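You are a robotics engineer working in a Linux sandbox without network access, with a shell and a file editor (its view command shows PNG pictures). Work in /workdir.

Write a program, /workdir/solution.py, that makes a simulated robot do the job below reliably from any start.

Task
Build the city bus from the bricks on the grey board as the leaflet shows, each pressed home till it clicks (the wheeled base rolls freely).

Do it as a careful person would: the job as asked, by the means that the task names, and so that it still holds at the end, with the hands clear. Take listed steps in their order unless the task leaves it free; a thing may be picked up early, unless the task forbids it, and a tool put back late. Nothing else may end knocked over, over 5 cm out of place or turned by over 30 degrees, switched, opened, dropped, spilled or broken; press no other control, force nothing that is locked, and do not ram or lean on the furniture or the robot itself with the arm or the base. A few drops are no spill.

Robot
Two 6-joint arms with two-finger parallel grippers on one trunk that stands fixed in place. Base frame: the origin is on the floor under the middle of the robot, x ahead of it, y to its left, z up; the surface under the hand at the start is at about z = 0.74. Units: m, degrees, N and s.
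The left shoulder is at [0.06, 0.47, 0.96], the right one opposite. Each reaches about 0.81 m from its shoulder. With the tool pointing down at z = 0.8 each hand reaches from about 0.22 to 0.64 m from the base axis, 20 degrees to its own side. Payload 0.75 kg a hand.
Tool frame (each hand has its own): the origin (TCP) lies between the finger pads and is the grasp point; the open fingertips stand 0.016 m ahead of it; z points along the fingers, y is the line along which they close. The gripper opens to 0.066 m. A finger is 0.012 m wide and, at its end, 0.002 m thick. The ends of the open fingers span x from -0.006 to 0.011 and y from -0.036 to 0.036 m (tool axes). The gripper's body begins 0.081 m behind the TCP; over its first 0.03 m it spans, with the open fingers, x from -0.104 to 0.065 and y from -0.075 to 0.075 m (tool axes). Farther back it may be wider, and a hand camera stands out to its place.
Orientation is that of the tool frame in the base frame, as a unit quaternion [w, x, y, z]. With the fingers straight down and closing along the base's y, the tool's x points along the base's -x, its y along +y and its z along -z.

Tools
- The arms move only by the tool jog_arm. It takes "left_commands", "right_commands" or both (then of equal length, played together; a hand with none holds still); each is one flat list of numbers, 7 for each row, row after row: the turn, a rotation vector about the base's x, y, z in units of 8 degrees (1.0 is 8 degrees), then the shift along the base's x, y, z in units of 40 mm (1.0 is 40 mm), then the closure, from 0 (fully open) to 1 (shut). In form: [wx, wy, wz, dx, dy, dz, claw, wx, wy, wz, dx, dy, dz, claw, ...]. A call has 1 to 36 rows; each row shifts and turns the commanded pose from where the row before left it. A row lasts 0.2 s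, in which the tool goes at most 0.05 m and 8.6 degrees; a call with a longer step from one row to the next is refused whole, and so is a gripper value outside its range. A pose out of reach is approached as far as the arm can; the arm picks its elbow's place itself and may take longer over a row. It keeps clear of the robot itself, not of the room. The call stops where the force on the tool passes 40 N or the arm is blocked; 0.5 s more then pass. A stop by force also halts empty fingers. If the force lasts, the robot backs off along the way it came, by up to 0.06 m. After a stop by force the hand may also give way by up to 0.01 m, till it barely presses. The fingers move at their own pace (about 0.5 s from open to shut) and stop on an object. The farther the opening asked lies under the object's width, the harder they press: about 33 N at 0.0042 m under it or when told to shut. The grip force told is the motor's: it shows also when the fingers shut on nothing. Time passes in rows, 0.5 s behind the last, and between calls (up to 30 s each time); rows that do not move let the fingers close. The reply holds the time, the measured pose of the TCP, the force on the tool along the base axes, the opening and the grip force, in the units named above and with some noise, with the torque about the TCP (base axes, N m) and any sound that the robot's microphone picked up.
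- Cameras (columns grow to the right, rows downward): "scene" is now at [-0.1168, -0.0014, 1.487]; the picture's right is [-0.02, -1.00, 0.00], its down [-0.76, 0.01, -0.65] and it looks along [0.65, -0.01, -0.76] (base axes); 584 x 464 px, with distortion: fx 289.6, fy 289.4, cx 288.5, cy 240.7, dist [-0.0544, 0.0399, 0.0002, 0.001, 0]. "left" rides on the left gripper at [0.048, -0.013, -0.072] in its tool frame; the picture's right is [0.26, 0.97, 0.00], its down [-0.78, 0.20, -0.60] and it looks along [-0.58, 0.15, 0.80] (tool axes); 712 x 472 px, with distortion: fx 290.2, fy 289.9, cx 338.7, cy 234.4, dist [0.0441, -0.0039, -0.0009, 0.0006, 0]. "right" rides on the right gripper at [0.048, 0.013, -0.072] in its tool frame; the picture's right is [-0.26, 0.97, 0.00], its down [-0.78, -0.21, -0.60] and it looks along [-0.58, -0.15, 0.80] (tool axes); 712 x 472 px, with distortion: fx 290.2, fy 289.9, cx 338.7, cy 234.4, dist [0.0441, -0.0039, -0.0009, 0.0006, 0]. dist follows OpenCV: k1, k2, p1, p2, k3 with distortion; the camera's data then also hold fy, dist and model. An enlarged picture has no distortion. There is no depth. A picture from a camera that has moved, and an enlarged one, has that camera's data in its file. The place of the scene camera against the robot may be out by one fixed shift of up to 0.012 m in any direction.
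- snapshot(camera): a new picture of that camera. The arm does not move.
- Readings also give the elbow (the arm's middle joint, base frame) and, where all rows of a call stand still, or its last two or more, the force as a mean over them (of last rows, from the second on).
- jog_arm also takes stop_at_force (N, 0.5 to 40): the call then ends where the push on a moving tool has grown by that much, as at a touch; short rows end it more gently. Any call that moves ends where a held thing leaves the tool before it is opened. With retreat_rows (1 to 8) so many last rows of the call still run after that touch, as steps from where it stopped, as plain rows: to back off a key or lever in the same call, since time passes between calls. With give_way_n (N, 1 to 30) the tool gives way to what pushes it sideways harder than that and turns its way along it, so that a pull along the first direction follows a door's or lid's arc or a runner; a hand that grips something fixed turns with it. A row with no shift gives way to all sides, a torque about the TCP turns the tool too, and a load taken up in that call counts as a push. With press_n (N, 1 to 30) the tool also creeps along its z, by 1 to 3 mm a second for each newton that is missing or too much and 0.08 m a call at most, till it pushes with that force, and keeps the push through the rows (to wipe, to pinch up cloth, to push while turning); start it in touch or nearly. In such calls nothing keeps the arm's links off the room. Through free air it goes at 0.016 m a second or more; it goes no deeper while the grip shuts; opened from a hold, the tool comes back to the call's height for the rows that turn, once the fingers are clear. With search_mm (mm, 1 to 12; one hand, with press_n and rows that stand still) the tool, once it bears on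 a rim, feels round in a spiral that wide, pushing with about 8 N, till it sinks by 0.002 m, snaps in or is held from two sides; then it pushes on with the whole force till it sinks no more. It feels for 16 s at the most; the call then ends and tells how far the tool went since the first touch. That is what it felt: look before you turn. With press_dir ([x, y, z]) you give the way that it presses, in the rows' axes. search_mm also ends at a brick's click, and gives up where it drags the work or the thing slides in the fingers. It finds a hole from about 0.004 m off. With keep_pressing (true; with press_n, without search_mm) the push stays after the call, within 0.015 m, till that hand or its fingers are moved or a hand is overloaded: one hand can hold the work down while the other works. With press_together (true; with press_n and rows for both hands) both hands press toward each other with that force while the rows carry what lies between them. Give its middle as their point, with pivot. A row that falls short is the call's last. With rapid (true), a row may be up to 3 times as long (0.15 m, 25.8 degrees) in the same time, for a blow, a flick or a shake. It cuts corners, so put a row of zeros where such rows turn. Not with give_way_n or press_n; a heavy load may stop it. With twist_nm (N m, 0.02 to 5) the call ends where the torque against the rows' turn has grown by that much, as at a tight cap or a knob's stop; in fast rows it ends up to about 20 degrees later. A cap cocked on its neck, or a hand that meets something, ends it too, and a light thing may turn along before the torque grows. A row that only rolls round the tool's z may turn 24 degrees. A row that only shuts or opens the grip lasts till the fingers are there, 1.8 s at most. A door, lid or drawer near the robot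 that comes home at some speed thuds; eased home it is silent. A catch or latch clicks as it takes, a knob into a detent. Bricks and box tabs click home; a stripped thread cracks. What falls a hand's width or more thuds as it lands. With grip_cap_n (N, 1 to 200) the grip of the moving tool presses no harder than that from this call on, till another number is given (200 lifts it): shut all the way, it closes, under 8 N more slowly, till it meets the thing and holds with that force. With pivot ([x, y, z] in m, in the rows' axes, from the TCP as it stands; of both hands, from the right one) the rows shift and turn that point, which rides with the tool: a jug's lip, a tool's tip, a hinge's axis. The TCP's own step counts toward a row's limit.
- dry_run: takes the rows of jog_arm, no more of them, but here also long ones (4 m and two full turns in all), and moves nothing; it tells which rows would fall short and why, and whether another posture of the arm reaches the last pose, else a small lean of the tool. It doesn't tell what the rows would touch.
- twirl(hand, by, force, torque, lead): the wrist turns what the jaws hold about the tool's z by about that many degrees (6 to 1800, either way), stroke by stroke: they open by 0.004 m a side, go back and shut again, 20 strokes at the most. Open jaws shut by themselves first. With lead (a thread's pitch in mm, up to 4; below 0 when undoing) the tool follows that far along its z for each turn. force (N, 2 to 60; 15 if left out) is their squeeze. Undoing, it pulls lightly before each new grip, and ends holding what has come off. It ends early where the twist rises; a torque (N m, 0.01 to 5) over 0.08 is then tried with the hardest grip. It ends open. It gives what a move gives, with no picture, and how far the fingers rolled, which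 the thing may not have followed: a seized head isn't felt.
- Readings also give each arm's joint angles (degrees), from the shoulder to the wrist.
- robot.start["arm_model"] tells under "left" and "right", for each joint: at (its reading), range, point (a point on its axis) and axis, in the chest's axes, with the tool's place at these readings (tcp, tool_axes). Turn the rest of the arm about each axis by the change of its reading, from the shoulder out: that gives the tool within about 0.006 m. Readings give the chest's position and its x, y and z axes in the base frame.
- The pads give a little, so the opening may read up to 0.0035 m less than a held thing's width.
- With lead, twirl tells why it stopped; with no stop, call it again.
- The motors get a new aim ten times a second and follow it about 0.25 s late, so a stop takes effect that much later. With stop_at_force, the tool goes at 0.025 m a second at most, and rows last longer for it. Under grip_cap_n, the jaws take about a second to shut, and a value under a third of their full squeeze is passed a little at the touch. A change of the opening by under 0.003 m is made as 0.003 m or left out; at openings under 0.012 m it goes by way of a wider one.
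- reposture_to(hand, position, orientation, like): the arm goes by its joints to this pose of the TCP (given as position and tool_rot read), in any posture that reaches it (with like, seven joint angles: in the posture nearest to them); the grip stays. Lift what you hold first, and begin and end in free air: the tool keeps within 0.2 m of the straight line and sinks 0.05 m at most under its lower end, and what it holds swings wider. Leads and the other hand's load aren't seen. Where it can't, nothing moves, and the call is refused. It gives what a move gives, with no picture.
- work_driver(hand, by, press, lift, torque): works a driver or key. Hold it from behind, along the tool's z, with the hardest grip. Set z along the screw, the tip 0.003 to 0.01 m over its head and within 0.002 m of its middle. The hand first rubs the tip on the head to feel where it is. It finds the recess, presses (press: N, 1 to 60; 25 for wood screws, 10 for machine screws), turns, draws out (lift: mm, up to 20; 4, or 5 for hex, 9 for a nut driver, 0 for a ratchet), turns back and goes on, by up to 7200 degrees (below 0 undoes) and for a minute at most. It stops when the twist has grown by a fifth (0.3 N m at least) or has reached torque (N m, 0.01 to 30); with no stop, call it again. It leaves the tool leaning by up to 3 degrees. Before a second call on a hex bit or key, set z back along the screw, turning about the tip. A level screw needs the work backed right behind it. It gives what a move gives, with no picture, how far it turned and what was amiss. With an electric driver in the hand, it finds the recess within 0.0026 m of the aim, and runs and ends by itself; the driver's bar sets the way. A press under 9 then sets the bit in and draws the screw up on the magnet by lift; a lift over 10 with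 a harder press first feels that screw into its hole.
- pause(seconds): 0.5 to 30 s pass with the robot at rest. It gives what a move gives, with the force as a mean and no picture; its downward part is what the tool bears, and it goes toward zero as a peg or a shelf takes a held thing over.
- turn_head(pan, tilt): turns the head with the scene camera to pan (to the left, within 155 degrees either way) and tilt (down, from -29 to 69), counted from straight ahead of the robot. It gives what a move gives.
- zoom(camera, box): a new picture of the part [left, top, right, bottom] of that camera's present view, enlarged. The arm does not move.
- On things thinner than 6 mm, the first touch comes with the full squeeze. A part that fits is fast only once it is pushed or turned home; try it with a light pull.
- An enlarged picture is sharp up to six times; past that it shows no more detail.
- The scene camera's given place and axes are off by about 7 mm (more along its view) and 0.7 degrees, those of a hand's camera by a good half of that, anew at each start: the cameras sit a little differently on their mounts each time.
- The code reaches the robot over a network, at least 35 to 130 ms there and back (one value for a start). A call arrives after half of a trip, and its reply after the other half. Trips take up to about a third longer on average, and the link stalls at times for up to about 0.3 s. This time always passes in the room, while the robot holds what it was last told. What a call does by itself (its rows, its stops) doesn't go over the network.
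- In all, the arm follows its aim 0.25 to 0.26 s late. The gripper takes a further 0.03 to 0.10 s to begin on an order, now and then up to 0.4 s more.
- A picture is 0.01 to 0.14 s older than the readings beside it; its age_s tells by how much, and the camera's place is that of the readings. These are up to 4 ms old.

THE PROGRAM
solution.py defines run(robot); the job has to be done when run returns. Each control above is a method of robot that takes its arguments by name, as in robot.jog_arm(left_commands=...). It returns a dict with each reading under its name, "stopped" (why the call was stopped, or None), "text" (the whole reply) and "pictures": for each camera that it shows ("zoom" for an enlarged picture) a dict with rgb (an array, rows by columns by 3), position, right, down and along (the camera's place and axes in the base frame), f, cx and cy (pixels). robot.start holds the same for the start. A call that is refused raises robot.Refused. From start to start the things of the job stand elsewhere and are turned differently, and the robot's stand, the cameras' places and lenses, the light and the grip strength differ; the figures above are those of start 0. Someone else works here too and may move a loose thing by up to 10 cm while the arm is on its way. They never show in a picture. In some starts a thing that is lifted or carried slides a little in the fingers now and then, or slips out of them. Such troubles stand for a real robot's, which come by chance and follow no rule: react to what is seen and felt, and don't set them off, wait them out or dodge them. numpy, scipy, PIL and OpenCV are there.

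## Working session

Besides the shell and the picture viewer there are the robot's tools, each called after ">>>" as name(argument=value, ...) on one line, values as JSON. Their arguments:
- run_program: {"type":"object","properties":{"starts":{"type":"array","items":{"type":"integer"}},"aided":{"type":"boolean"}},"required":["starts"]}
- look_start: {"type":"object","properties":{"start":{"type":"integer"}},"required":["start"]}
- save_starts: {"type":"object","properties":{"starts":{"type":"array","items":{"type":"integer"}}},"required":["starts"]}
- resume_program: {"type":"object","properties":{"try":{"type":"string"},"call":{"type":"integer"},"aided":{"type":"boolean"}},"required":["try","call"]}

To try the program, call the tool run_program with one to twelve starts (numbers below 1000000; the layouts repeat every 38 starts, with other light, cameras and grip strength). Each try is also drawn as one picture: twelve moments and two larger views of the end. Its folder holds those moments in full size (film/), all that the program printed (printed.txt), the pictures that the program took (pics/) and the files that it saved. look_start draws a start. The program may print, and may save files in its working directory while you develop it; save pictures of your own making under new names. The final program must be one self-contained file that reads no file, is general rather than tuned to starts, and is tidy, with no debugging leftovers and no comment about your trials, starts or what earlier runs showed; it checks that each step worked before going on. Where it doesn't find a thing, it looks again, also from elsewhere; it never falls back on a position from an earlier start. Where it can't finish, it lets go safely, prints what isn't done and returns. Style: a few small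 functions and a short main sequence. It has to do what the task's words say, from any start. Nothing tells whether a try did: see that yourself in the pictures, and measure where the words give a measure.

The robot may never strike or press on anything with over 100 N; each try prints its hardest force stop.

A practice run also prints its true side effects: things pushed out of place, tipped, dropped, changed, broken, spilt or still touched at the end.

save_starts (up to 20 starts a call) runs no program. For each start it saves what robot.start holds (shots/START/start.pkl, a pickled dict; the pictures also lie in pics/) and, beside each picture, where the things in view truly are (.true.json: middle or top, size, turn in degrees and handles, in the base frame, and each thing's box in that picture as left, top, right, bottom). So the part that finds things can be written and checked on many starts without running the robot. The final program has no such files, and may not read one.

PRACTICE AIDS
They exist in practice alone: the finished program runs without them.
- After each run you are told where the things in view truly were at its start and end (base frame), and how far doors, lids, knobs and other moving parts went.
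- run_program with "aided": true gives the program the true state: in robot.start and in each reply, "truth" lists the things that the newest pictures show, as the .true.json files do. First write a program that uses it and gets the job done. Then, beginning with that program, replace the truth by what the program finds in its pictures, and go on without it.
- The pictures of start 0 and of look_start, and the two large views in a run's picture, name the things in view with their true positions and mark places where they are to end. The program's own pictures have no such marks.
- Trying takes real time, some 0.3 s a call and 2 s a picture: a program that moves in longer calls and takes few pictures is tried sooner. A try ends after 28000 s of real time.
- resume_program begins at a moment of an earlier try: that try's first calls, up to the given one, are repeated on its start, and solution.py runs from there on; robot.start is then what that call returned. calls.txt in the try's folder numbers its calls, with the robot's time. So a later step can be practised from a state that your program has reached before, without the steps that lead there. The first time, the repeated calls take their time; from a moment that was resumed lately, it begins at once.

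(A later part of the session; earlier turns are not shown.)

View /workdir/tmp/a.png

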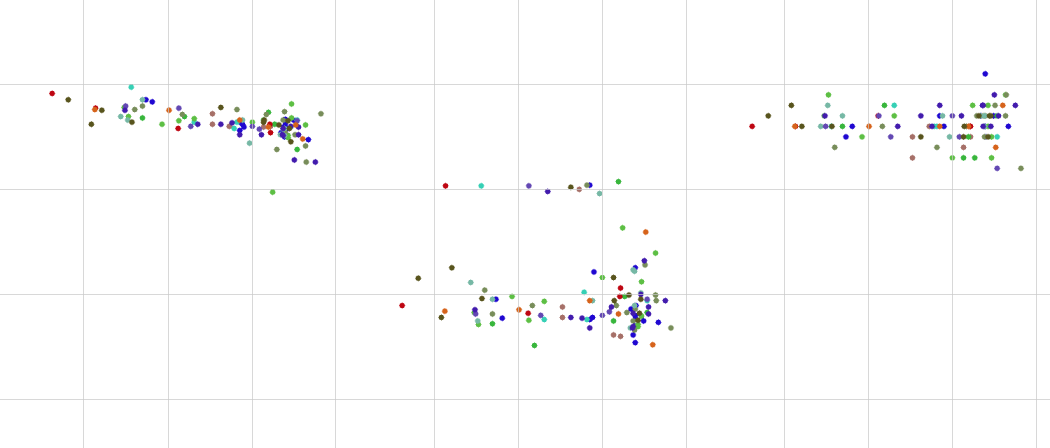

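```bash
cd /workdir && wc -l src/* && cat mk.sh && ls runs | tail -20 && cat exp/dbg.py exp/lim.py
```

```text
   70 src/a_geom.py
  189 src/b_shapes.py
  186 src/c_view.py
  184 src/d_arm.py
  140 src/e_survey.py
  241 src/f_plan.py
  204 src/g_skills.py
  106 src/h_main.py
 1320 total
#!/bin/bash
cd /workdir; cat src/*.py "$@" > solution.py; python -c "exec(open('/workdir/solution.py').read())" && wc -l solution.py; rm -f trace.txt log.pkl
010_start10
010_start11
010_start12
010_start13
010_start18
010_start19
010_start6
010_start8
011_start8
012_start8
013_start8
014_start10
014_start12
014_start6
015_start10
015_start12
015_start18
015_start19
015_start6
015_start8


# ---- development logging
import pickle, time, traceback
np.set_printoptions(precision=1, suppress=True, linewidth=220)
_LOG=[]; _TXT=open('trace.txt','w'); _N=[0]; _T0=time.time(); _PK=open('log.pkl','wb'); _TR=[None]
def say(*a): print('[%d]'%_N[0],*a,file=_TXT,flush=True)
def mm(T): return '%s%s'%(T[:3,3]*1000,turn_of(T))
class _Robot:
    def __init__(s,r): s.r=r; s.start=r.start; s.Refused=r.Refused
    def __getattr__(s,n):
        def f(**k):
            r=getattr(s.r,n)(**k); _N[0]+=1
            if r.get('truth'): _TR[0]=r['truth']
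            if r.get('stopped') or r.get('heard'): say('   !!',n,r.get('stopped'),r.get('heard'))
            return r
        return f
_KINDS=[*BUSES,BEAM,BONNET,SIDE_WINDOW,END_WINDOW,ROOF,SIGN]
def _wrap(owner,name,before=None,after=None):
    f=getattr(owner,name) if owner else globals()[name]
    def g(*a,**k):
        if before: before(*a,**k)
        r=f(*a,**k)
        if after: after(r,*a,**k)
        return r
    setattr(owner,name,g) if owner else globals().__setitem__(name,g)
def _view(r,v,*a,**k): v.n=_N[0]; v.kept=[]
_wrap(View,'__init__',after=_view)
def _found(r,v,shape,poses,reach,others=Shape(),keep=4):
    k=[i for i,x in enumerate(_KINDS) if x.shape is shape]
    if not k: return
    if not v.kept: pickle.dump(('view',v.n,dict(png=cv2.imencode('.png',v.rgb)[1],f=v.focal,middle=v.middle,camera=v.camera,covered=cv2.imencode('.png',v.covered)[1],truth=_TR[0])),_PK); v.kept.append(1)
    pickle.dump(('fit',v.n,dict(kind=k[0],start=poses[0],reach=reach,pose=r.pose,score=r.score,merit=r.merit,others=getattr(others,'src',[]))),_PK); _PK.flush()
    say('      fit',_KINDS[k[0]].colour,'%.2f/%.0f'%(r.score,r.merit),mm(inv(poses[0])@r.pose))
_wrap(View,'find',after=_found)
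def _bodies(r,things): r.src=[(_KINDS.index(t.kind),t.pose) for t in things]
_wrap(None,'bodies',after=_bodies)
def _rtz(a,d):
    o=unit((a.pose()[:3,3]-a.shoulder)*(1,1,0)); return np.array([o,np.cross(Z,o),Z])@d
def _F(a): return 'F%s w%.1f'%(_rtz(a,a.reply[a.side+'_wrist_force']),a.width()*1000)
_wrap(Arm,'go',after=lambda r,a,*p,learn=True,**k:say('    go' if learn else '    GO',_rtz(a,gap(p[-1],a.pose())[0]*1000),_rtz(a,gap(p[-1],a.pose())[1]),_F(a)))
_P=[0]
_wrap(Arm,'push',before=lambda a,*f,**k:_P.__setitem__(0,a.pose()),after=lambda r,a,*f,**k:say('    push',f[0],_rtz(a,gap(_P[0],a.pose())[0]*1000),_F(a)))
_wrap(Arm,'grip',after=lambda r,a,w:say('    grip %.0f'%(w*1000),_F(a),a.reply[a.side+'_finger_force']))
_wrap(Arm,'anchor',after=lambda r,a,*t:say('   anchor',a.offset*1000,a.twist,'q',a.angles(a.pose()).round(),'sag',a.sag,'fr',a.friction.round(2).tolist()))
_wrap(Arm,'calibrate',after=lambda r,a:say('calib',a.side,mm(r.pose),'%.2f'%r.score))
_wrap(None,'misfit',after=lambda r,a,b,s:_once('   misfit %.1f'%(norm(r[:,:2],axis=1).max()*1000),_rtz(a,r.mean(0)*1000),turn_of(inv(b.pose@s)@a.held()[0].pose),'hold',mm(inv(a.load.pose)@frame(TIP)@DOWN)))
_L=[0]
def _once(*a):
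    if _L[0]!=_N[0]: say(*a)
    _L[0]=_N[0]
def _move(m,t):
    say('MOVE step',t.steps,m.arm.side,m.piece.kind,'cost %.0f'%m.cost,'at',mm(m.piece.pose),'to',None if m.place is None else mm(m.place),'w%.0f'%(m.grip.width*1000),'bother %.1f'%m.grip.bother,'t%.0f cpu%.0f'%(time.time()-_T0,time.process_time()))
_wrap(None,'carry_out',before=_move)
for _n in('pick','put','attach','press','let_go','withdraw','tamp'): _wrap(None,_n,before=lambda *a,_n=_n,**k:say(' ',_n))
_wrap(Table,'survey',after=lambda r,t,*a:say('survey missing',[str(k) for k in t.missing()],'clicks',t.link.clicks,'steps',t.steps))
_wrap(Setback,'__init__',before=lambda s,*a:say('SETBACK',*a))
_run=run
def run(robot):
    try: _run(_Robot(robot))
    except Exception: say(traceback.format_exc()); print(traceback.format_exc())
    print('calls',_N[0],'real %.0f cpu %.0f'%(time.time()-_T0,time.process_time())); _PK.close(); _TXT.close()
MOST_SETBACKS=5
```

```bash
cd /workdir && cat src/a_geom.py src/b_shapes.py src/c_view.py
```

```text
"""Builds the city bus of the leaflet, brick by brick, guided by the cameras."""
import copy
import itertools
from collections import Counter
from contextlib import contextmanager, suppress
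from dataclasses import dataclass, field
from functools import partial

import cv2
import numpy as np
from numpy.linalg import inv, norm
from scipy.spatial import ConvexHull
from scipy.spatial.transform import Rotation

X, Y, Z = np.eye(3)


class Setback(Exception):
    """A step did not go as planned."""


# ---------------------------------------------------------------- poses

def frame(shift=(0, 0, 0), turn=(0, 0, 0)):
    """A 4x4 pose from a shift (m) and a rotation vector (degrees)."""
    pose = np.eye(4)
    pose[:3, :3] = cv2.Rodrigues(np.radians(np.asarray(turn, float)))[0]
    pose[:3, 3] = shift
    return pose


def turn_of(pose):
    return Rotation.from_matrix(pose[:3, :3]).as_rotvec(degrees=True)


def carry(pose, points):
    return np.asarray(points) @ pose[:3, :3].T + pose[:3, 3]


def gap(start, end):
    """The shift and the turn, in the outer axes, that lead from one pose to another."""
    return end[:3, 3] - start[:3, 3], turn_of(end[:3, :3] @ start[:3, :3].T)


def moved(pose, shift=(0, 0, 0), turn=(0, 0, 0), about=None):
    """A pose turned about a point (its origin by default) and shifted, in the outer axes."""
    about = pose[:3, 3] if about is None else np.asarray(about)
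    return frame(about + shift, turn) @ frame(-about) @ pose


def unit(vectors):
    return vectors / np.maximum(norm(vectors, axis=-1, keepdims=True), 1e-12)


def lattice(*ranges):
    return np.array(list(itertools.product(*ranges)))


QUARTER_TURNS = [frame(turn=turn) for turn in Rotation.create_group("O").as_rotvec(degrees=True)]


def uppermost(pose):
    """The one of a pose's own six directions that points up most."""
    return max(QUARTER_TURNS, key=lambda turn: pose[2] @ turn[:, 2])[:3, 2].round()


def levelled(pose):
    return moved(pose, turn=np.degrees(np.cross(pose[:3, :3] @ uppermost(pose), Z)))


# ---------------------------------------------------------------- shapes

PITCH, BRICK, PLATE, PLAY = 0.016, 0.0192, 0.0064, 0.0002
STUD_HEIGHT, STUD_RADIUS, STUD_BORE = 0.0042, 0.0047, 0.0029
DECK = 0.032
SPACING = 0.0015


def segment(start, end):
    """Samples (point, tangent) along a straight edge."""
    start, end = np.asarray(start, float), np.asarray(end, float)
    count = max(2, round(norm(end - start) / SPACING))
    points = start + np.outer((np.arange(count) + 0.5) / count, end - start)
    return np.stack([points, np.tile(unit(end - start), (count, 1))], 1)


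def outline(corners):
    return np.concatenate([segment(a, b) for a, b in zip(corners, np.roll(corners, -1, 0))])


def circle(centre, radius, count, first=X, second=Y):
    angle = (np.arange(count)[:, None] + 0.5) * 2 * np.pi / count
    outward = np.cos(angle) * first + np.sin(angle) * second
    return np.stack([centre + radius * outward, np.cos(angle) * second - np.sin(angle) * first], 1)


class Shape:
    """Edges to look for in a picture, and convex bodies (face planes, a ball round each) that can hide them."""

    def __init__(self, edges=(), planes=(), balls=()):
        self.edges = np.concatenate([np.empty((0, 2, 3)), *edges])
        self.planes, self.balls = np.reshape(planes, (-1, 10, 4)), np.reshape(balls, (-1, 4))
        self.points = self.edges[:, 0]

    def __add__(self, other):
        return Shape([self.edges, other.edges], np.r_[self.planes, other.planes], np.r_[self.balls, other.balls])

    def at(self, pose):
        edges = np.stack([carry(pose, self.points), self.edges[:, 1] @ pose[:3, :3].T], 1)
        return Shape([edges], self.planes @ inv(pose), np.c_[carry(pose, self.balls[:, :3]), self.balls[:, 3]])

    def box(self):
        """Middle and size."""
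        return (self.points.min(0) + self.points.max(0)) / 2, np.ptp(self.points, axis=0)

    def hides(self, eye, points):
        """Which points lie behind one of the bodies, or all but graze it, seen from the eye."""
        centres = self.balls[:, :3] - eye
        passes = (centres ** 2).sum(1) - (unit(points - eye) @ centres.T) ** 2
        point, body = np.nonzero(passes < self.balls[:, 3] ** 2)
        height = (self.planes[body, :, :3] @ points[point, :, None])[..., 0] + self.planes[body, :, 3] + 0.0001
        rise = (self.planes @ (*eye, 1))[body] - height - 0.05 * norm(points[point] - eye, axis=1)[:, None]
        enters, leaves = np.where(rise < 0, -height / rise, 0).max(1), np.where(rise > 0, -height / rise, 1).min(1)
        return np.bincount(point[enters < leaves], minlength=len(points)) > 0


def solid(edges, corners):
    planes = np.unique(ConvexHull(corners).equations.round(6), axis=0)
    centre = corners.mean(0)
    return Shape(edges, np.resize(planes, (10, 4)), [*centre, norm(corners - centre, axis=1).max()])


def prism(profile, length):
    """A (y, z) profile drawn out along x."""
    near, far = (np.array([(side * length / 2, y, z) for y, z in profile]) for side in (-1, 1))
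    edges = [outline(near), outline(far)] + [segment(a, b) for a, b in zip(near, far)]
    return solid(edges, np.vstack([near, far]))


def block(columns, rows, top, bottom=0.0):
    half = rows * PITCH / 2 - PLAY
    return prism([(-half, bottom), (half, bottom), (half, top), (-half, top)], columns * PITCH - 2 * PLAY)


def studs(columns, rows, level, aside=0.0):
    top = STUD_HEIGHT * Z
    rings = [circle(top, STUD_RADIUS, 16), circle(top, STUD_BORE, 14), circle(0 * Z, STUD_RADIUS, 12)]
    corners = np.vstack([circle(end, STUD_RADIUS, 8)[:, 0] for end in (top, -0.001 * Z)])
    stud = solid(rings, corners)
    places = lattice(np.arange(columns) - (columns - 1) / 2, np.arange(rows) - (rows - 1) / 2)
    return sum((stud.at(frame((i * PITCH, j * PITCH + aside, level))) for i, j in places), Shape())


def brick_shape(columns, rows, height):
    return block(columns, rows, height) + studs(columns, rows, height)


def window_shape():
    opening = [(-0.0265, 0.0065), (0.0265, 0.0065), (0.0265, 0.0325), (-0.0265, 0.0325)]
    faces = [outline([(x, side * (PITCH / 2 - PLAY), z) for x, z in opening]) for side in (-1, 1)]
    return brick_shape(4, 1, 2 * BRICK) + Shape(faces)


def slope_shape():
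    half = PITCH - PLAY
    profile = [(-half, 0), (half, 0), (half, BRICK), (0, BRICK), (-half, 0.0064)]
    return prism(profile, 4 * PITCH - 2 * PLAY) + studs(4, 1, BRICK, PITCH / 2)


def base_shape():
    hubs = (-0.0065 * Y, 0.0065 * Y)
    corners = np.vstack([circle(hub, 0.014, 8, X, Z)[:, 0] for hub in hubs])
    wheel = solid([circle(hub, 0.014, 40, X, Z) for hub in hubs], corners)
    wheels = (wheel.at(frame(place)) for place in lattice((-0.065, 0.065), (-0.040, 0.040), [0.014]))
    return sum(wheels, block(10, 4, DECK, BRICK) + studs(10, 4, DECK))


def on_fingers(points, width):
    """Points given in mm on one finger, in the tool's frame, for both fingers."""
    return [(np.array(points) / 1000 + Y * width / 2) * (1, side, 1) for side in (-1, 1)]


def finger_shape(width):
    rims = [((8.0, 0, 16.5), (-1.66, 0, 16.45)), ((-1.66, 0, 16.45), (-14.8, 3.62, -20)),
            ((7.93, 1.9, 17.13), (13.0, 12.64, -8))]
    return Shape([segment(*ends) for rim in rims for ends in on_fingers(rim, width)])


def finger_hulls(width):
    blade = [(9.2, -0.6, 17.5), (9.2, 2.6, 17.5), (-2.4, -0.6, 17.5), (-2.4, 2.6, 17.5),
             (21.5, 5, -45), (21.5, 29, -45), (-25, 5, -45), (-25, 20, -45)]
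    knuckle = [(30, 5, -47), (30, 26, -47), (34, 5, -58), (34, 28, -58), (15, 5, -38), (15, 28, -38),
               (-27, 5, -45), (-27, 5, -66), (-27, 28, -66), (33, 5, -66), (33, 28, -66)]
    return on_fingers(blade, width) + on_fingers(knuckle, width)


# ---------------------------------------------------------------- the leaflet

@dataclass(eq=False)
class Kind:
    """A sort of piece, the turns that leave it looking the same, and the push (N) that it bears in the fingers."""
    colour: str
    name: str
    shape: Shape
    turns: tuple = (0, 180)
    wheeled: bool = False
    bears: int = 33

    def __str__(self):
        return f"the {self.colour} {self.name}"

    def handle(self):
        """Middle and size of the box that the fingers take."""
        return (block(10, 4, DECK, BRICK) if self.wheeled else self.shape).box()


@dataclass(eq=False)
class Thing:
    kind: Kind
    pose: np.ndarray

    def body(self):
        return self.kind.shape.at(self.pose)

    def middle(self):
        return carry(self.pose, self.kind.shape.box()[0])


HUES = {"red": 0, "yellow": 23, "blue": 110}
BASE = Kind("black", "wheeled base", base_shape(), wheeled=True)
BEAM = Kind("blue", "1x8 brick", brick_shape(8, 1, BRICK))
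BONNET = Kind("red", "sloped brick", slope_shape(), (0,))
SIDE_WINDOW = Kind("yellow", "window", window_shape(), bears=22)
END_WINDOW = Kind("white", "window", window_shape(), bears=22)
ROOF = Kind("red", "4x4 plate", brick_shape(4, 4, PLATE), (0, 90, 180, 270))
SIGN = Kind("yellow", "1x2 brick", brick_shape(2, 1, BRICK), bears=22)


def slot(kind, ahead, left, above_deck, turn=0):
    """A piece in its place on the base, so many studs from the middle."""
    return Thing(kind, frame((ahead * PITCH, left * PITCH, DECK + above_deck), turn * Z))


LEAFLET = [slot(BEAM, -1, 1.5, 0), slot(BEAM, -1, -1.5, 0),
           slot(BONNET, 4, 0, 0, 90),
           slot(SIDE_WINDOW, -1, 1.5, BRICK), slot(SIDE_WINDOW, -1, -1.5, BRICK),
           slot(END_WINDOW, 2.5, 0, BRICK, 90), slot(END_WINDOW, -4.5, 0, BRICK, 90),
           slot(ROOF, -3, 0, 3 * BRICK), slot(ROOF, 1, 0, 3 * BRICK),
           slot(SIGN, 2.5, 0, 3 * BRICK + PLATE, 90)]


def bodies(things):
    return sum((thing.body() for thing in things), Shape())


BUSES = [BASE] + [Kind("black", "wheeled base", BASE.shape + bodies(LEAFLET[:step + 1]), (0,), True)
                  for step in range(len(LEAFLET))]


# ---------------------------------------------------------------- pictures

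def sample(image, pixels):
    """Bilinear values of an image at an array (a, b, 2) of pixels."""
    return cv2.remap(image, pixels.astype(np.float32), None, cv2.INTER_LINEAR)


def tints(rgb):
    """Hue, saturation and the brightness against that of the picture's lighter parts."""
    hue, vivid, light = cv2.split(cv2.cvtColor(rgb, cv2.COLOR_RGB2HSV).astype(np.float32))
    return hue, vivid, light / np.percentile(light, 70)


def hue_gap(hue, colour):
    return abs((hue - HUES[colour] + 90) % 180 - 90)


def widened(mask, pixels):
    return cv2.dilate(np.uint8(mask), np.ones((3, 3)), iterations=pixels) > 0


@dataclass(order=True)
class Fit:
    """A shape's pose in a picture: merit weighs all the evidence, score is the share of edges found."""
    merit: float
    score: float
    pose: np.ndarray = field(compare=False)


class View:
    """An enlarged picture, its camera's pose and the edges in it."""

    def __init__(self, reply, camera=None):
        picture = reply["pictures"]["zoom"]
        self.rgb, self.focal = picture["rgb"], picture["f"]
        self.middle = np.array([picture["cx"], picture["cy"]])
        self.camera = self.told(picture) if camera is None else camera
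        self.covered = np.zeros(self.rgb.shape[:2], np.uint8)
        tones = cv2.GaussianBlur(np.sqrt(self.rgb.astype(np.float32) + 6), (0, 0), 0.8)
        across, down = (cv2.Scharr(tones, -1, *order) / 32 for order in ((1, 0), (0, 1)))
        self.edges = np.dstack([(across ** 2 - down ** 2).sum(2), 2 * (across * down).sum(2)])
        self.edges /= max(12 * np.median(norm(self.edges, axis=2)), 0.002)

    @staticmethod
    def told(picture):
        camera = frame(picture["position"])
        axes = np.transpose([picture[name] for name in ("right", "down", "along")])
        camera[:3, :3] = Rotation.from_matrix(axes).as_matrix()
        return camera

    def project(self, points):
        local = carry(inv(self.camera), points)
        return self.focal * local[..., :2] / np.maximum(local[..., 2:], 0.002) + self.middle

    def ground(self, pixels, level):
        """The points at a given height that some pixels show."""
        flat = (np.asarray(pixels, float) - self.middle) / self.focal
        rays = flat @ self.camera[:3, :2].T + self.camera[:3, 2]
        return self.camera[:3, 3] + rays * (level - self.camera[2, 3]) / rays[..., 2:]

    def lowered(self, pose, point, level):
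        """A pose slid along the line of sight until one of its points is at a level."""
        return moved(pose, self.ground(self.project(point), level) - point)

    def within(self, mask):
        """This view with only the edges in a mask."""
        part = copy.copy(self)
        part.edges = self.edges * cv2.blur(np.float32(mask), (3, 3))[..., None]
        return part

    def favouring(self, colour):
        """This view without the edges that only things of other colours make; pale ones may be glare and stay."""
        hue, vivid, light = tints(self.rgb)
        if colour in HUES:
            own = (hue_gap(hue, colour) < 12) & (vivid > 70) & (light > 0.1)
        else:
            own = (vivid < 110) & (light > 0.3) | (colour == "black")
        other = ~own & ((vivid > 70) | (light < 0.4))
        own, other = (cv2.medianBlur(np.uint8(mask), 3) for mask in (own, other))
        return self.within(widened(own, 1) | ~widened(other, 3))

    def paint(self, mask, points, value):
        """Fills the outline of some points in a mask."""
        return cv2.fillConvexPoly(mask, cv2.convexHull(self.project(points).round().astype(np.int32)), value)

    def shows(self, pixels):
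        return sample(1 - self.covered, pixels[:, None])[:, 0] > 0

    def visible(self, shape, pose, others=Shape()):
        """The edge samples of a shape that this picture should show."""
        eye, points = self.camera[:3, 3], carry(pose, shape.points)
        seen = self.shows(self.project(points))
        seen[seen] = ~(shape.at(pose) + others).hides(eye, points[seen])
        return shape.edges[seen]

    def trace(self, edges, pose):
        """Points in space, their pixels and the edges' normals in the picture."""
        points = carry(pose, edges[:, 0])
        pixels = self.project(points)
        along = unit(self.project(points + 1e-4 * edges[:, 1] @ pose[:3, :3].T) - pixels)
        return points, pixels, along[:, ::-1] * (1, -1)

    @staticmethod
    def response(edges, pixels, normals):
        """How strongly edges with these normals show at an array (edge, trial, 2) of pixels."""
        doubled = np.stack([normals[:, 0] ** 2 - normals[:, 1] ** 2, 2 * normals.prod(1)], 1)
        return (sample(edges, pixels) @ doubled[:, :, None].astype(np.float32))[..., 0]

    def support(self, edges, pose):
        """For each edge sample, 0 to 1: is there an edge right at it in the picture?"""
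        _, pixels, normals = self.trace(edges, pose)
        steps = np.array([-0.5, 0, 0.5, -2.5, 2.5])
        profile = self.response(self.edges, pixels[:, None] + steps[:, None] * normals[:, None], normals).clip(0)
        at, beside = profile[:, :3].max(1), profile[:, 3:].max(1)
        return at / (at + 1 + 0.5 * beside)

    def refine(self, shape, start, others=Shape(), blurs=(4, 2.5, 1.5, 1), degrees=4):
        """Pulls a shape onto the picture's edges; it is free by about a centimetre and so many degrees."""
        pose, stiffness = start, np.diag(np.repeat([0.01, degrees], 3) ** -2.0)
        for blur in blurs:
            edges = self.visible(shape, pose, others)
            if len(edges) < 20:
                return Fit(-np.inf, 0.0, start)
            for _ in range(5):
                slopes, offsets, weights = self.pulls(edges, pose, blur)
                drift = inv(start) @ pose
                push = slopes.T @ (weights * offsets) - stiffness @ np.r_[drift[:3, 3], turn_of(drift)]
                step = np.linalg.solve(slopes.T @ (weights[:, None] * slopes) + stiffness, push)
                pose = pose @ frame(step[:3], step[3:])
        support = self.support(edges, pose)
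        return Fit(np.sum(support - 0.35), support.mean(), pose)

    def pulls(self, edges, pose, blur):
        """Per edge sample: pixels moved per change of pose, way to the nearest edge, and trust."""
        points, pixels, normals = self.trace(edges, pose)
        steps = np.arange(-3 * blur, 3 * blur + 0.1, 0.5)
        profile = self.response(self.edges, pixels[:, None] + steps[:, None] * normals[:, None], normals).clip(0)
        before, here, after = profile[:, :-2], profile[:, 1:-1], profile[:, 2:]
        places = steps[1:-1] + 0.25 * ((after - before) / (2 * here - before - after + 1e-9)).clip(-1, 1)
        odds = np.where((here > before) & (here >= after), here / np.sqrt(1 + here), 0)
        odds = odds * np.exp(-0.5 * (places / blur) ** 2)
        total = odds.sum(1)
        local = np.concatenate([np.broadcast_to(np.eye(3), (len(edges), 3, 3)),
                                np.radians(np.cross(np.eye(3), edges[:, :1]))], 1)
        nudged = self.project(points[:, None] + 1e-5 * local @ pose[:3, :3].T) - pixels[:, None]
        slopes = (nudged * normals[:, None]).sum(2) / 1e-5
        return slopes, (odds * places).sum(1) / (total + 1e-9), total / (total + 1) / (8 * blur ** 2)

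    def search(self, shape, poses, reach, others=Shape(), keep=4, blur=2.0):
        """The best matches when each pose is slid across the picture by up to reach (m)."""
        soft = cv2.GaussianBlur(self.edges / (1 + norm(self.edges, axis=2, keepdims=True)), (0, 0), blur)
        found = []
        for pose in poses:
            edges = self.visible(shape, pose, others)
            if len(edges) < 20:
                continue
            points, pixels, normals = self.trace(edges[::1 + len(edges) // 300], pose)
            metres = carry(inv(self.camera), points)[:, 2].mean() / self.focal
            steps = np.arange(-np.ceil(reach / metres / blur), np.ceil(reach / metres / blur) + 1) * blur
            slides = np.dstack(np.meshgrid(steps, steps))
            scores = self.response(soft, pixels[:, None] + slides.reshape(-1, 2), normals)
            scores = scores.mean(0).reshape(len(steps), -1)
            for peak in zip(*np.nonzero(scores >= cv2.dilate(scores, np.ones((5, 5))))):
                found.append((scores[peak], pose, self.camera[:3, :2] @ slides[peak] * metres))
        found.sort(key=lambda match: -match[0])
        return [moved(pose, shift) for _, pose, shift in found[:keep]]

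    def find(self, shape, poses, reach, others=Shape(), keep=4):
        """The best fit near some poses, tried against its look-alikes: slightly rolled, or a stud further on."""
        def weigh(fit):
            fit.merit -= 15 * norm((np.array(poses) - fit.pose) @ (*top, 1), axis=1).min() / reach
            return fit

        top = shape.points[:, 2].max() * Z
        trials = self.search(shape, poses, reach, others, keep) + poses[:1]
        best = max(weigh(self.refine(shape, trial, others)) for trial in trials)
        hops = [moved(np.eye(4), turn=angle * axis, about=top) for angle in (-7, -3, 3, 7) for axis in (X, Y)]
        hops += [frame(step * axis) for step in (-PITCH, PITCH) for axis in (X, Y)]
        for _ in range(4):
            rival = max(weigh(self.refine(shape, best.pose @ hop, others, (2, 1))) for hop in hops)
            if rival.merit <= best.merit + 2:
                break
            best = rival
        return best
```

```bash
cd /workdir && cat src/d_arm.py src/e_survey.py
```

```text
# ---------------------------------------------------------------- arms

OPEN = 0.066
TIP = np.array([0.0033, 0, 0.0165])
DOWN = np.diag([-1.0, 1, -1, 1])
LOWEST = np.array([-100, -150, 12, -110, 8, -170])
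HIGHEST = np.array([100, -10, 160, 110, 122, 170])
ROWS_PER_DEGREE = np.array([0.3, 0.3, 0.2, 0.15, 0.15, 0.15])
STIFFNESS, TOUCH = 300.0, 10.0
SURE, UNSURE = 0.022, 0.05


class Link:
    """Calls the robot's controls and keeps count, by ear, of the bricks that sit home."""

    def __init__(self, robot):
        self.robot, self.start, self.clicks = robot, robot.start, 0

    def call(self, control, **arguments):
        try:
            reply = getattr(self.robot, control)(**arguments)
        except self.robot.Refused as refusal:
            raise Setback(f"{control} was refused: {refusal}") from None
        heard = str(reply.get("heard"))
        self.clicks += heard.count("click") - heard.count("pop")
        return reply

    def zoom(self, camera, box=None, pose=None):
        whole = [0, 0, *self.start["pictures"][camera]["rgb"].shape[1::-1]]
        return View(self.call("zoom", camera=camera, box=box or whole), pose)


class Arm:
    """One arm. Its poses are true ones: the readings, corrected by what its camera has seen."""

    def __init__(self, link, side):
        self.link, self.side, self.reply = link, side, link.start
        model = link.start["arm_model"][side]
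        joints = np.vstack([np.array(model["point"])[1::2], model["tcp"]]) + link.start["chest position"]
        self.shoulder, self.links = joints[0], norm(np.diff(joints, axis=0), axis=1)
        self.home = frame(self.shoulder + (0.29, 0, 0.04)) @ DOWN
        self.aim, self.claw, self.load = self.reading(), 0.0, None
        self.offset, self.twist, self.doubt = np.zeros(3), np.zeros(3), UNSURE
        self.mount = inv(self.aim) @ View.told(link.start["pictures"][side])
        self.sag = np.array([0, 0, -0.7, 0, 0.3, 0])
        self.friction = np.array([0.12, 0.8, 0.17, 0.15, 0.15, 0.05])

    def reading(self):
        pose = frame(self.reply[self.side + "_position"])
        pose[:3, :3] = Rotation.from_quat(np.roll(self.reply[self.side + "_tool_rot"], -1)).as_matrix()
        return pose

    def bearings(self, points):
        """The axes outward, round the shoulder and up."""
        outward = unit((points - self.shoulder) * (1, 1, 0))
        return np.stack([outward, np.cross(Z, outward), Z + 0 * outward], -1)

    def corrected(self, poses, sign=1):
        """The true poses for some readings or, with a sign of -1, the readings for true poses."""
        axes, poses = self.bearings(poses[..., :3, 3] + min(sign, 0) * self.offset), poses.copy()
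        poses[..., :3, :3] = axes @ frame(turn=sign * self.twist)[:3, :3] @ axes.swapaxes(-1, -2) @ poses[..., :3, :3]
        poses[..., :3, 3] += sign * self.offset
        return poses

    def pose(self):
        return self.corrected(self.reading())

    def width(self):
        return self.reply[self.side + "_width"]

    def angles(self, poses):
        """Waist, shoulder, elbow and three wrist angles for one pose of the tool, or for many."""
        poses = self.corrected(poses, -1)
        upper, fore, hand = self.links
        x, y, z = (poses[..., :3, 3] - hand * poses[..., :3, 2] - self.shoulder).T
        bend = np.arccos(np.clip((x * x + y * y + z * z - upper ** 2 - fore ** 2) / (2 * upper * fore), -1, 1))
        dip = -np.arctan2(z, np.hypot(x, y)) - np.arctan2(fore * np.sin(bend), upper + fore * np.cos(bend))
        waist, slope = np.arctan2(y, x), dip + bend
        along = np.array([np.cos(slope) * np.cos(waist), np.cos(slope) * np.sin(waist), -np.sin(slope)])
        aside = np.array([-np.sin(waist), np.cos(waist), 0 * waist])
        back, across, ahead = poses[..., :3, :3].T
        return np.degrees([waist, dip, bend,
                           np.arctan2(sum(aside * ahead), sum(np.cross(aside, along, axis=0) * ahead)),
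                           np.arccos(sum(along * ahead).clip(-1, 1)),
                           np.arctan2(sum(along * across), -sum(along * back))]).T

    def place(self, angles):
        """The reading that belongs to some angles."""
        pose = frame(self.shoulder)
        for axis, angle, length in zip((Z, Y, Y, X, Y, X), angles, (0, *self.links[:2], 0, 0, self.links[2])):
            pose = pose @ frame(turn=axis * angle) @ frame(length * X)
        return pose @ frame(turn=90 * Y)

    def strain(self, poses):
        """Grows as poses near the joints' limits."""
        angles = self.angles(poses)
        return (10 / np.maximum([angles - LOWEST, HIGHEST - angles], 1e-3)).sum((0, -1))

    def between(self, start, end, parts):
        """Readings on the way from some angles to others: the tool goes straight and turns as the joints do."""
        poses = np.array([self.place(start + part * (end - start)) for part in parts])
        poses[:, :3, 3] = np.outer(1 - parts, self.place(start)[:3, 3]) + np.outer(parts, self.place(end)[:3, 3])
        return poses

    def rows_to(self, aim):
        shift, turn = gap(self.aim, aim)
        count = int(max(norm(shift) / 0.048, norm(turn) / 8.4)) + 1
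        shift, turn = np.round(shift / count, 4), turn / count
        self.aim = moved(self.aim, count * shift, count * turn)
        return [[*(turn / 8), *(shift / 0.04), self.claw]] * count

    def play(self, aims):
        rows = [row for aim in [*aims, aims[-1]] for row in self.rows_to(aim)]
        for first in range(0, len(rows), 36):
            commands = np.ravel(rows[first:first + 36]).tolist()
            self.reply = self.link.call("jog_arm", **{self.side + "_commands": commands})
            if self.reply["stopped"]:
                self.aim = self.reading()
                raise Setback(f"the {self.side} arm was stopped: {self.reply['stopped']}")

    def go(self, *poses, learn=True):
        """Moves through poses, leading each joint by its sag and friction, which it learns in free air."""
        aims, goal = [], self.angles(self.pose())
        for pose in poses:
            start, goal = goal, self.angles(pose)
            way = np.clip((goal - start) / 0.06, -1, 1)
            lead, count = self.sag + way * self.friction, int(norm((goal - start) * ROWS_PER_DEGREE)) + 3
            parts = np.sin(np.arange(1, count + 1) * np.pi / 2 / count) ** 2
            aims += list(self.between(start + lead, goal + lead, parts))
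        self.play(aims)
        if learn and self.reply[self.side + "_wrist_force"][2] > TOUCH:
            raise Setback(f"the {self.side} hand came down on something")
        if learn:
            short = np.clip(goal - self.angles(self.pose()), -1, 1) * (abs(way) == 1)
            lesson = short - 0.6 * np.clip(short, -0.2, 0.2)
            self.sag += 0.55 * lesson
            self.friction = np.maximum(self.friction + 0.4 * lesson * way, 0)

    def come(self, pose, height=0.012, learn=True):
        """Comes down to a pose out of a slight lean, so that every joint arrives from a known side."""
        self.go(moved(pose, height * Z, self.bearings(pose[:3, 3]) @ (-0.9, 0.4, 0.9)), pose, learn=learn)

    def push(self, force):
        """Bears straight down where the tool stands; no force lets the joints go slack."""
        angles = self.angles(self.pose())
        levers = [self.place(angles)[2, 3] - self.place(angles + step)[2, 3] for step in np.eye(6)] / np.radians(1)
        lead = np.degrees(force * levers / STIFFNESS) + self.friction * np.clip(force * levers, -1, 1)
        self.play([self.place(angles + self.sag + lead)])

    def grip(self, width):
        self.claw = 1 - width / OPEN
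        self.play([self.aim])

    def park(self):
        """Settles out of the head's view; this also gives the commanded pose a known value."""
        self.reply = self.link.call("reposture_to", hand=self.side, position=self.home[:3, 3].tolist(),
                                    orientation=[0, 0, 1, 0], like=self.reply[self.side + "_joint angles"])
        self.aim = self.home

    def anchor(self, seen, true, trust):
        """Corrects the readings by a thing's known pose; of the turn that it shows, only a share is trusted."""
        relative = inv(self.pose()) @ seen
        self.twist += trust * (gap(seen, true)[1] @ self.bearings(true[:3, 3]))
        self.offset += gap(self.pose() @ relative, true)[0]

    def held(self):
        return [Thing(piece.kind, self.pose() @ piece.pose) for piece in [self.load] if piece]

    def look(self, box=None):
        view = self.link.zoom(self.side, box, self.pose() @ self.mount)
        for hull in finger_hulls(self.width()):
            view.paint(view.covered, carry(self.pose(), hull), 1)
        return view

    def calibrate(self):
        """Finds how the camera sits on the hand, from where it sees the open fingers."""
        view = self.link.zoom(self.side, [160, 80, 540, 332], self.mount)
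        fingers = finger_shape(self.width())
        trials = view.search(fingers, [frame(depth * Z) for depth in np.arange(-0.012, 0.013, 0.001)], 0.014)
        best = max(view.refine(fingers, trial, degrees=0.3) for trial in trials)
        self.mount = inv(best.pose) @ self.mount
        return best


# ---------------------------------------------------------------- looking over the table

TABLE, BOARD_HEIGHT = 0.74, 0.006
BOARD = Kind("grey", "board", prism([(-0.38, -BOARD_HEIGHT), (0.38, -BOARD_HEIGHT), (0.38, 0), (-0.38, 0)], 0.31))
FOUND = 0.55


def colour_mask(view, colour):
    """Where a colour shows. White on a white table is told by its corners alone."""
    hue, vivid, light = tints(cv2.blur(view.rgb, (3, 3)))
    if colour in HUES:
        mask = (hue_gap(hue, colour) < 9) & (vivid > 150) & (light > 0.15)
    elif colour == "black":
        mask = (light < 0.3) & (vivid < 150)
    else:
        pale = cv2.erode(np.uint8((vivid < 80) & (cv2.blur(light, (5, 5)) > 0.4)), np.ones((7, 7)))
        mask = (cv2.cornerMinEigenVal(light, 5) > 0.0002) & (pale > 0)
    return cv2.morphologyEx(np.uint8(mask), cv2.MORPH_CLOSE, np.ones((11, 11)))


def resting_poses(kind, point):
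    """For each side that a piece may lie on, its poses with its middle at a point."""
    sides = [0 * X, 90 * X, 90 * Y, 180 * X] + [-90 * X, -90 * Y, 141 * X] * (kind is BONNET)
    return [[frame(point, yaw * Z) @ frame(turn=side) @ frame(-kind.handle()[0])
             for yaw in range(0, 360 // (1 if side.sum() % 180 else len(kind.turns)), 6)]
            for side in sides[:1 if kind.wheeled else None]]


class Gaze:
    """A camera that stands still for a while; look(box) takes its pictures."""

    def __init__(self, look):
        self.look, self.whole = look, look()

    def at(self, point, span):
        """An enlarged picture, about span metres wide, around a point."""
        whole, size = self.whole, np.array(self.whole.rgb.shape[1::-1])
        half = min(whole.focal * span / abs(carry(inv(whole.camera), point)[2]) / size[0], 1) * size / 2
        middle = np.clip(whole.project(point), half, size - half)
        return self.look(np.r_[middle - half, middle + half].round().tolist())


class Table:
    """What lies where, and how many steps of the leaflet are done."""

    def __init__(self, link):
        self.link, self.head, self.board = link, None, None
        self.things, self.steps = [], 0

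    def turn_head(self, pan):
        self.link.call("turn_head", pan=pan, tilt=52)
        self.head = Gaze(partial(self.link.zoom, "scene"))

    def find_board(self):
        places = lattice(np.arange(0.36, 0.62, 0.02), np.arange(-0.2, 0.21, 0.04), [TABLE], range(-6, 7, 2))
        top = Shape([BOARD.shape.edges[BOARD.shape.points[:, 2] == 0][::4]])
        for pan in (0, -8, 8):
            self.turn_head(pan)
            view = self.head.whole
            fit = view.find(top, [frame(place[:3], place[3] * Z) for place in places], 0.025, keep=30)
            if fit.score > FOUND:
                self.board = Thing(BOARD, view.lowered(levelled(fit.pose), fit.pose[:3, 3], TABLE + BOARD_HEIGHT))
                return
        raise Setback(f"{BOARD} is not in sight")

    def inside_board(self, points):
        return (BOARD.shape.box()[1] / 2 - abs(carry(inv(self.board.pose), points)))[..., :2].min(-1)

    def bus(self):
        for thing in self.things:
            if thing.kind.wheeled:
                return thing
        raise Setback(f"{BASE} is not in sight")

    def besides(self, thing):
        return [other for other in self.things if other is not thing]

    def missing(self):
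        kinds = [BUSES[self.steps]] + [step.kind for step in LEAFLET[self.steps:]]
        return list((Counter(kinds) - Counter(thing.kind for thing in self.things)).elements())

    def settled(self, view, kind, pose):
        """A fitted piece, set on the board or on the table beside it."""
        inside = self.inside_board(carry(pose, kind.shape.points))
        if norm(gap(pose, levelled(pose))[1]) < (3 if inside.min() < 0 < inside.max() else 8):
            pose = levelled(pose)
        points = carry(pose, kind.shape.points)
        lowest = points[points[:, 2] < points[:, 2].min() + 0.001].mean(0)
        foot = view.ground(view.project(lowest), TABLE + BOARD_HEIGHT)
        return Thing(kind, view.lowered(pose, lowest, TABLE + BOARD_HEIGHT * (self.inside_board(foot) > 0)))

    def patches(self, views, colour):
        """The middles and radii of patches of a colour that no known thing explains, largest first."""
        found = []
        for side, view in views.items():
            strip = lattice(self.board.pose[0, 3] + np.array([-0.23, 0.23]), (side - 0.24, side + 0.24), [TABLE])
            mask = colour_mask(view, colour) & view.paint(0 * view.covered, strip, 1) & ~view.covered
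            for thing in self.things:
                mask &= ~widened(view.paint(0 * mask, thing.body().points, 1), 3)
            _, _, stats, middles = cv2.connectedComponentsWithStats(mask)
            for (_, _, width, height, area), point in zip(stats[1:], view.ground(middles[1:], TABLE + 0.02)):
                metres = norm(point - view.camera[:3, 3]) / view.focal
                if area * metres ** 2 > 0.008 ** 2 and abs(point[1] - side) < 0.16:
                    weight = area * np.exp(min(self.inside_board(point), 0) / 0.05)
                    found.append((weight, point, max(width, height) * metres / 2))
        return [patch[1:] for patch in sorted(found, key=lambda patch: -patch[0])]

    def recognise(self, view, guesses, reach):
        """Notes the piece that fits best, of some guesses (kind, poses); the leaflet's print must not pass."""
        colour, others = guesses[0][0].colour, bodies(self.things)
        part = view.within(widened(colour_mask(view, colour), 12)) if colour in HUES else view
        fit, kind = max(((part.find(kind.shape, poses, reach, others, min(2 * len(poses), 5 + 7 * kind.wheeled)), kind)
                         for kind, poses in guesses), key=lambda match: match[0])
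        thing = self.settled(view, kind, fit.pose)
        past_board = thing.middle()[0] > self.board.body().points[:, 0].max()
        if found := fit.score > FOUND + 0.15 * past_board:
            self.things.append(thing)
        return found

    def survey(self, gaze, doubted=()):
        """Finds the missing pieces: the doubted ones first where they last lay, then all by their colours."""
        ahead, middle, _ = self.board.pose[:3, 3]
        views = {side: gaze.at((ahead, side, TABLE), 0.56) for side in middle + np.arange(-0.45, 0.5, 0.3)}
        self.things = [thing for thing in self.things if thing not in doubted]
        for thing in sorted(doubted, key=lambda thing: thing.pose[0, 3]):
            view = views[min(views, key=lambda side: abs(side - thing.pose[1, 3]))]
            fit = view.refine(thing.kind.shape, thing.pose, bodies(self.things), [1])
            if fit.score > FOUND and not thing.kind.wheeled:
                self.things.append(thing)
            else:
                self.recognise(gaze.at(thing.middle(), 0.28), [(thing.kind, [thing.pose])], 0.025)
        for colour in ("black", "blue", "red", "yellow", "white"):
            passed = 0
            while kinds := [kind for kind in self.missing() if kind.colour == colour]:
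                patches = self.patches(views, colour)[passed:6]
                if not patches:
                    break
                point, radius = patches[0]
                guesses = [(kind, poses) for kind in set(kinds) for poses in resting_poses(kind, point)]
                passed += not self.recognise(gaze.at(point, 0.28), guesses, np.clip(0.6 * radius, 0.025, 0.05))
```

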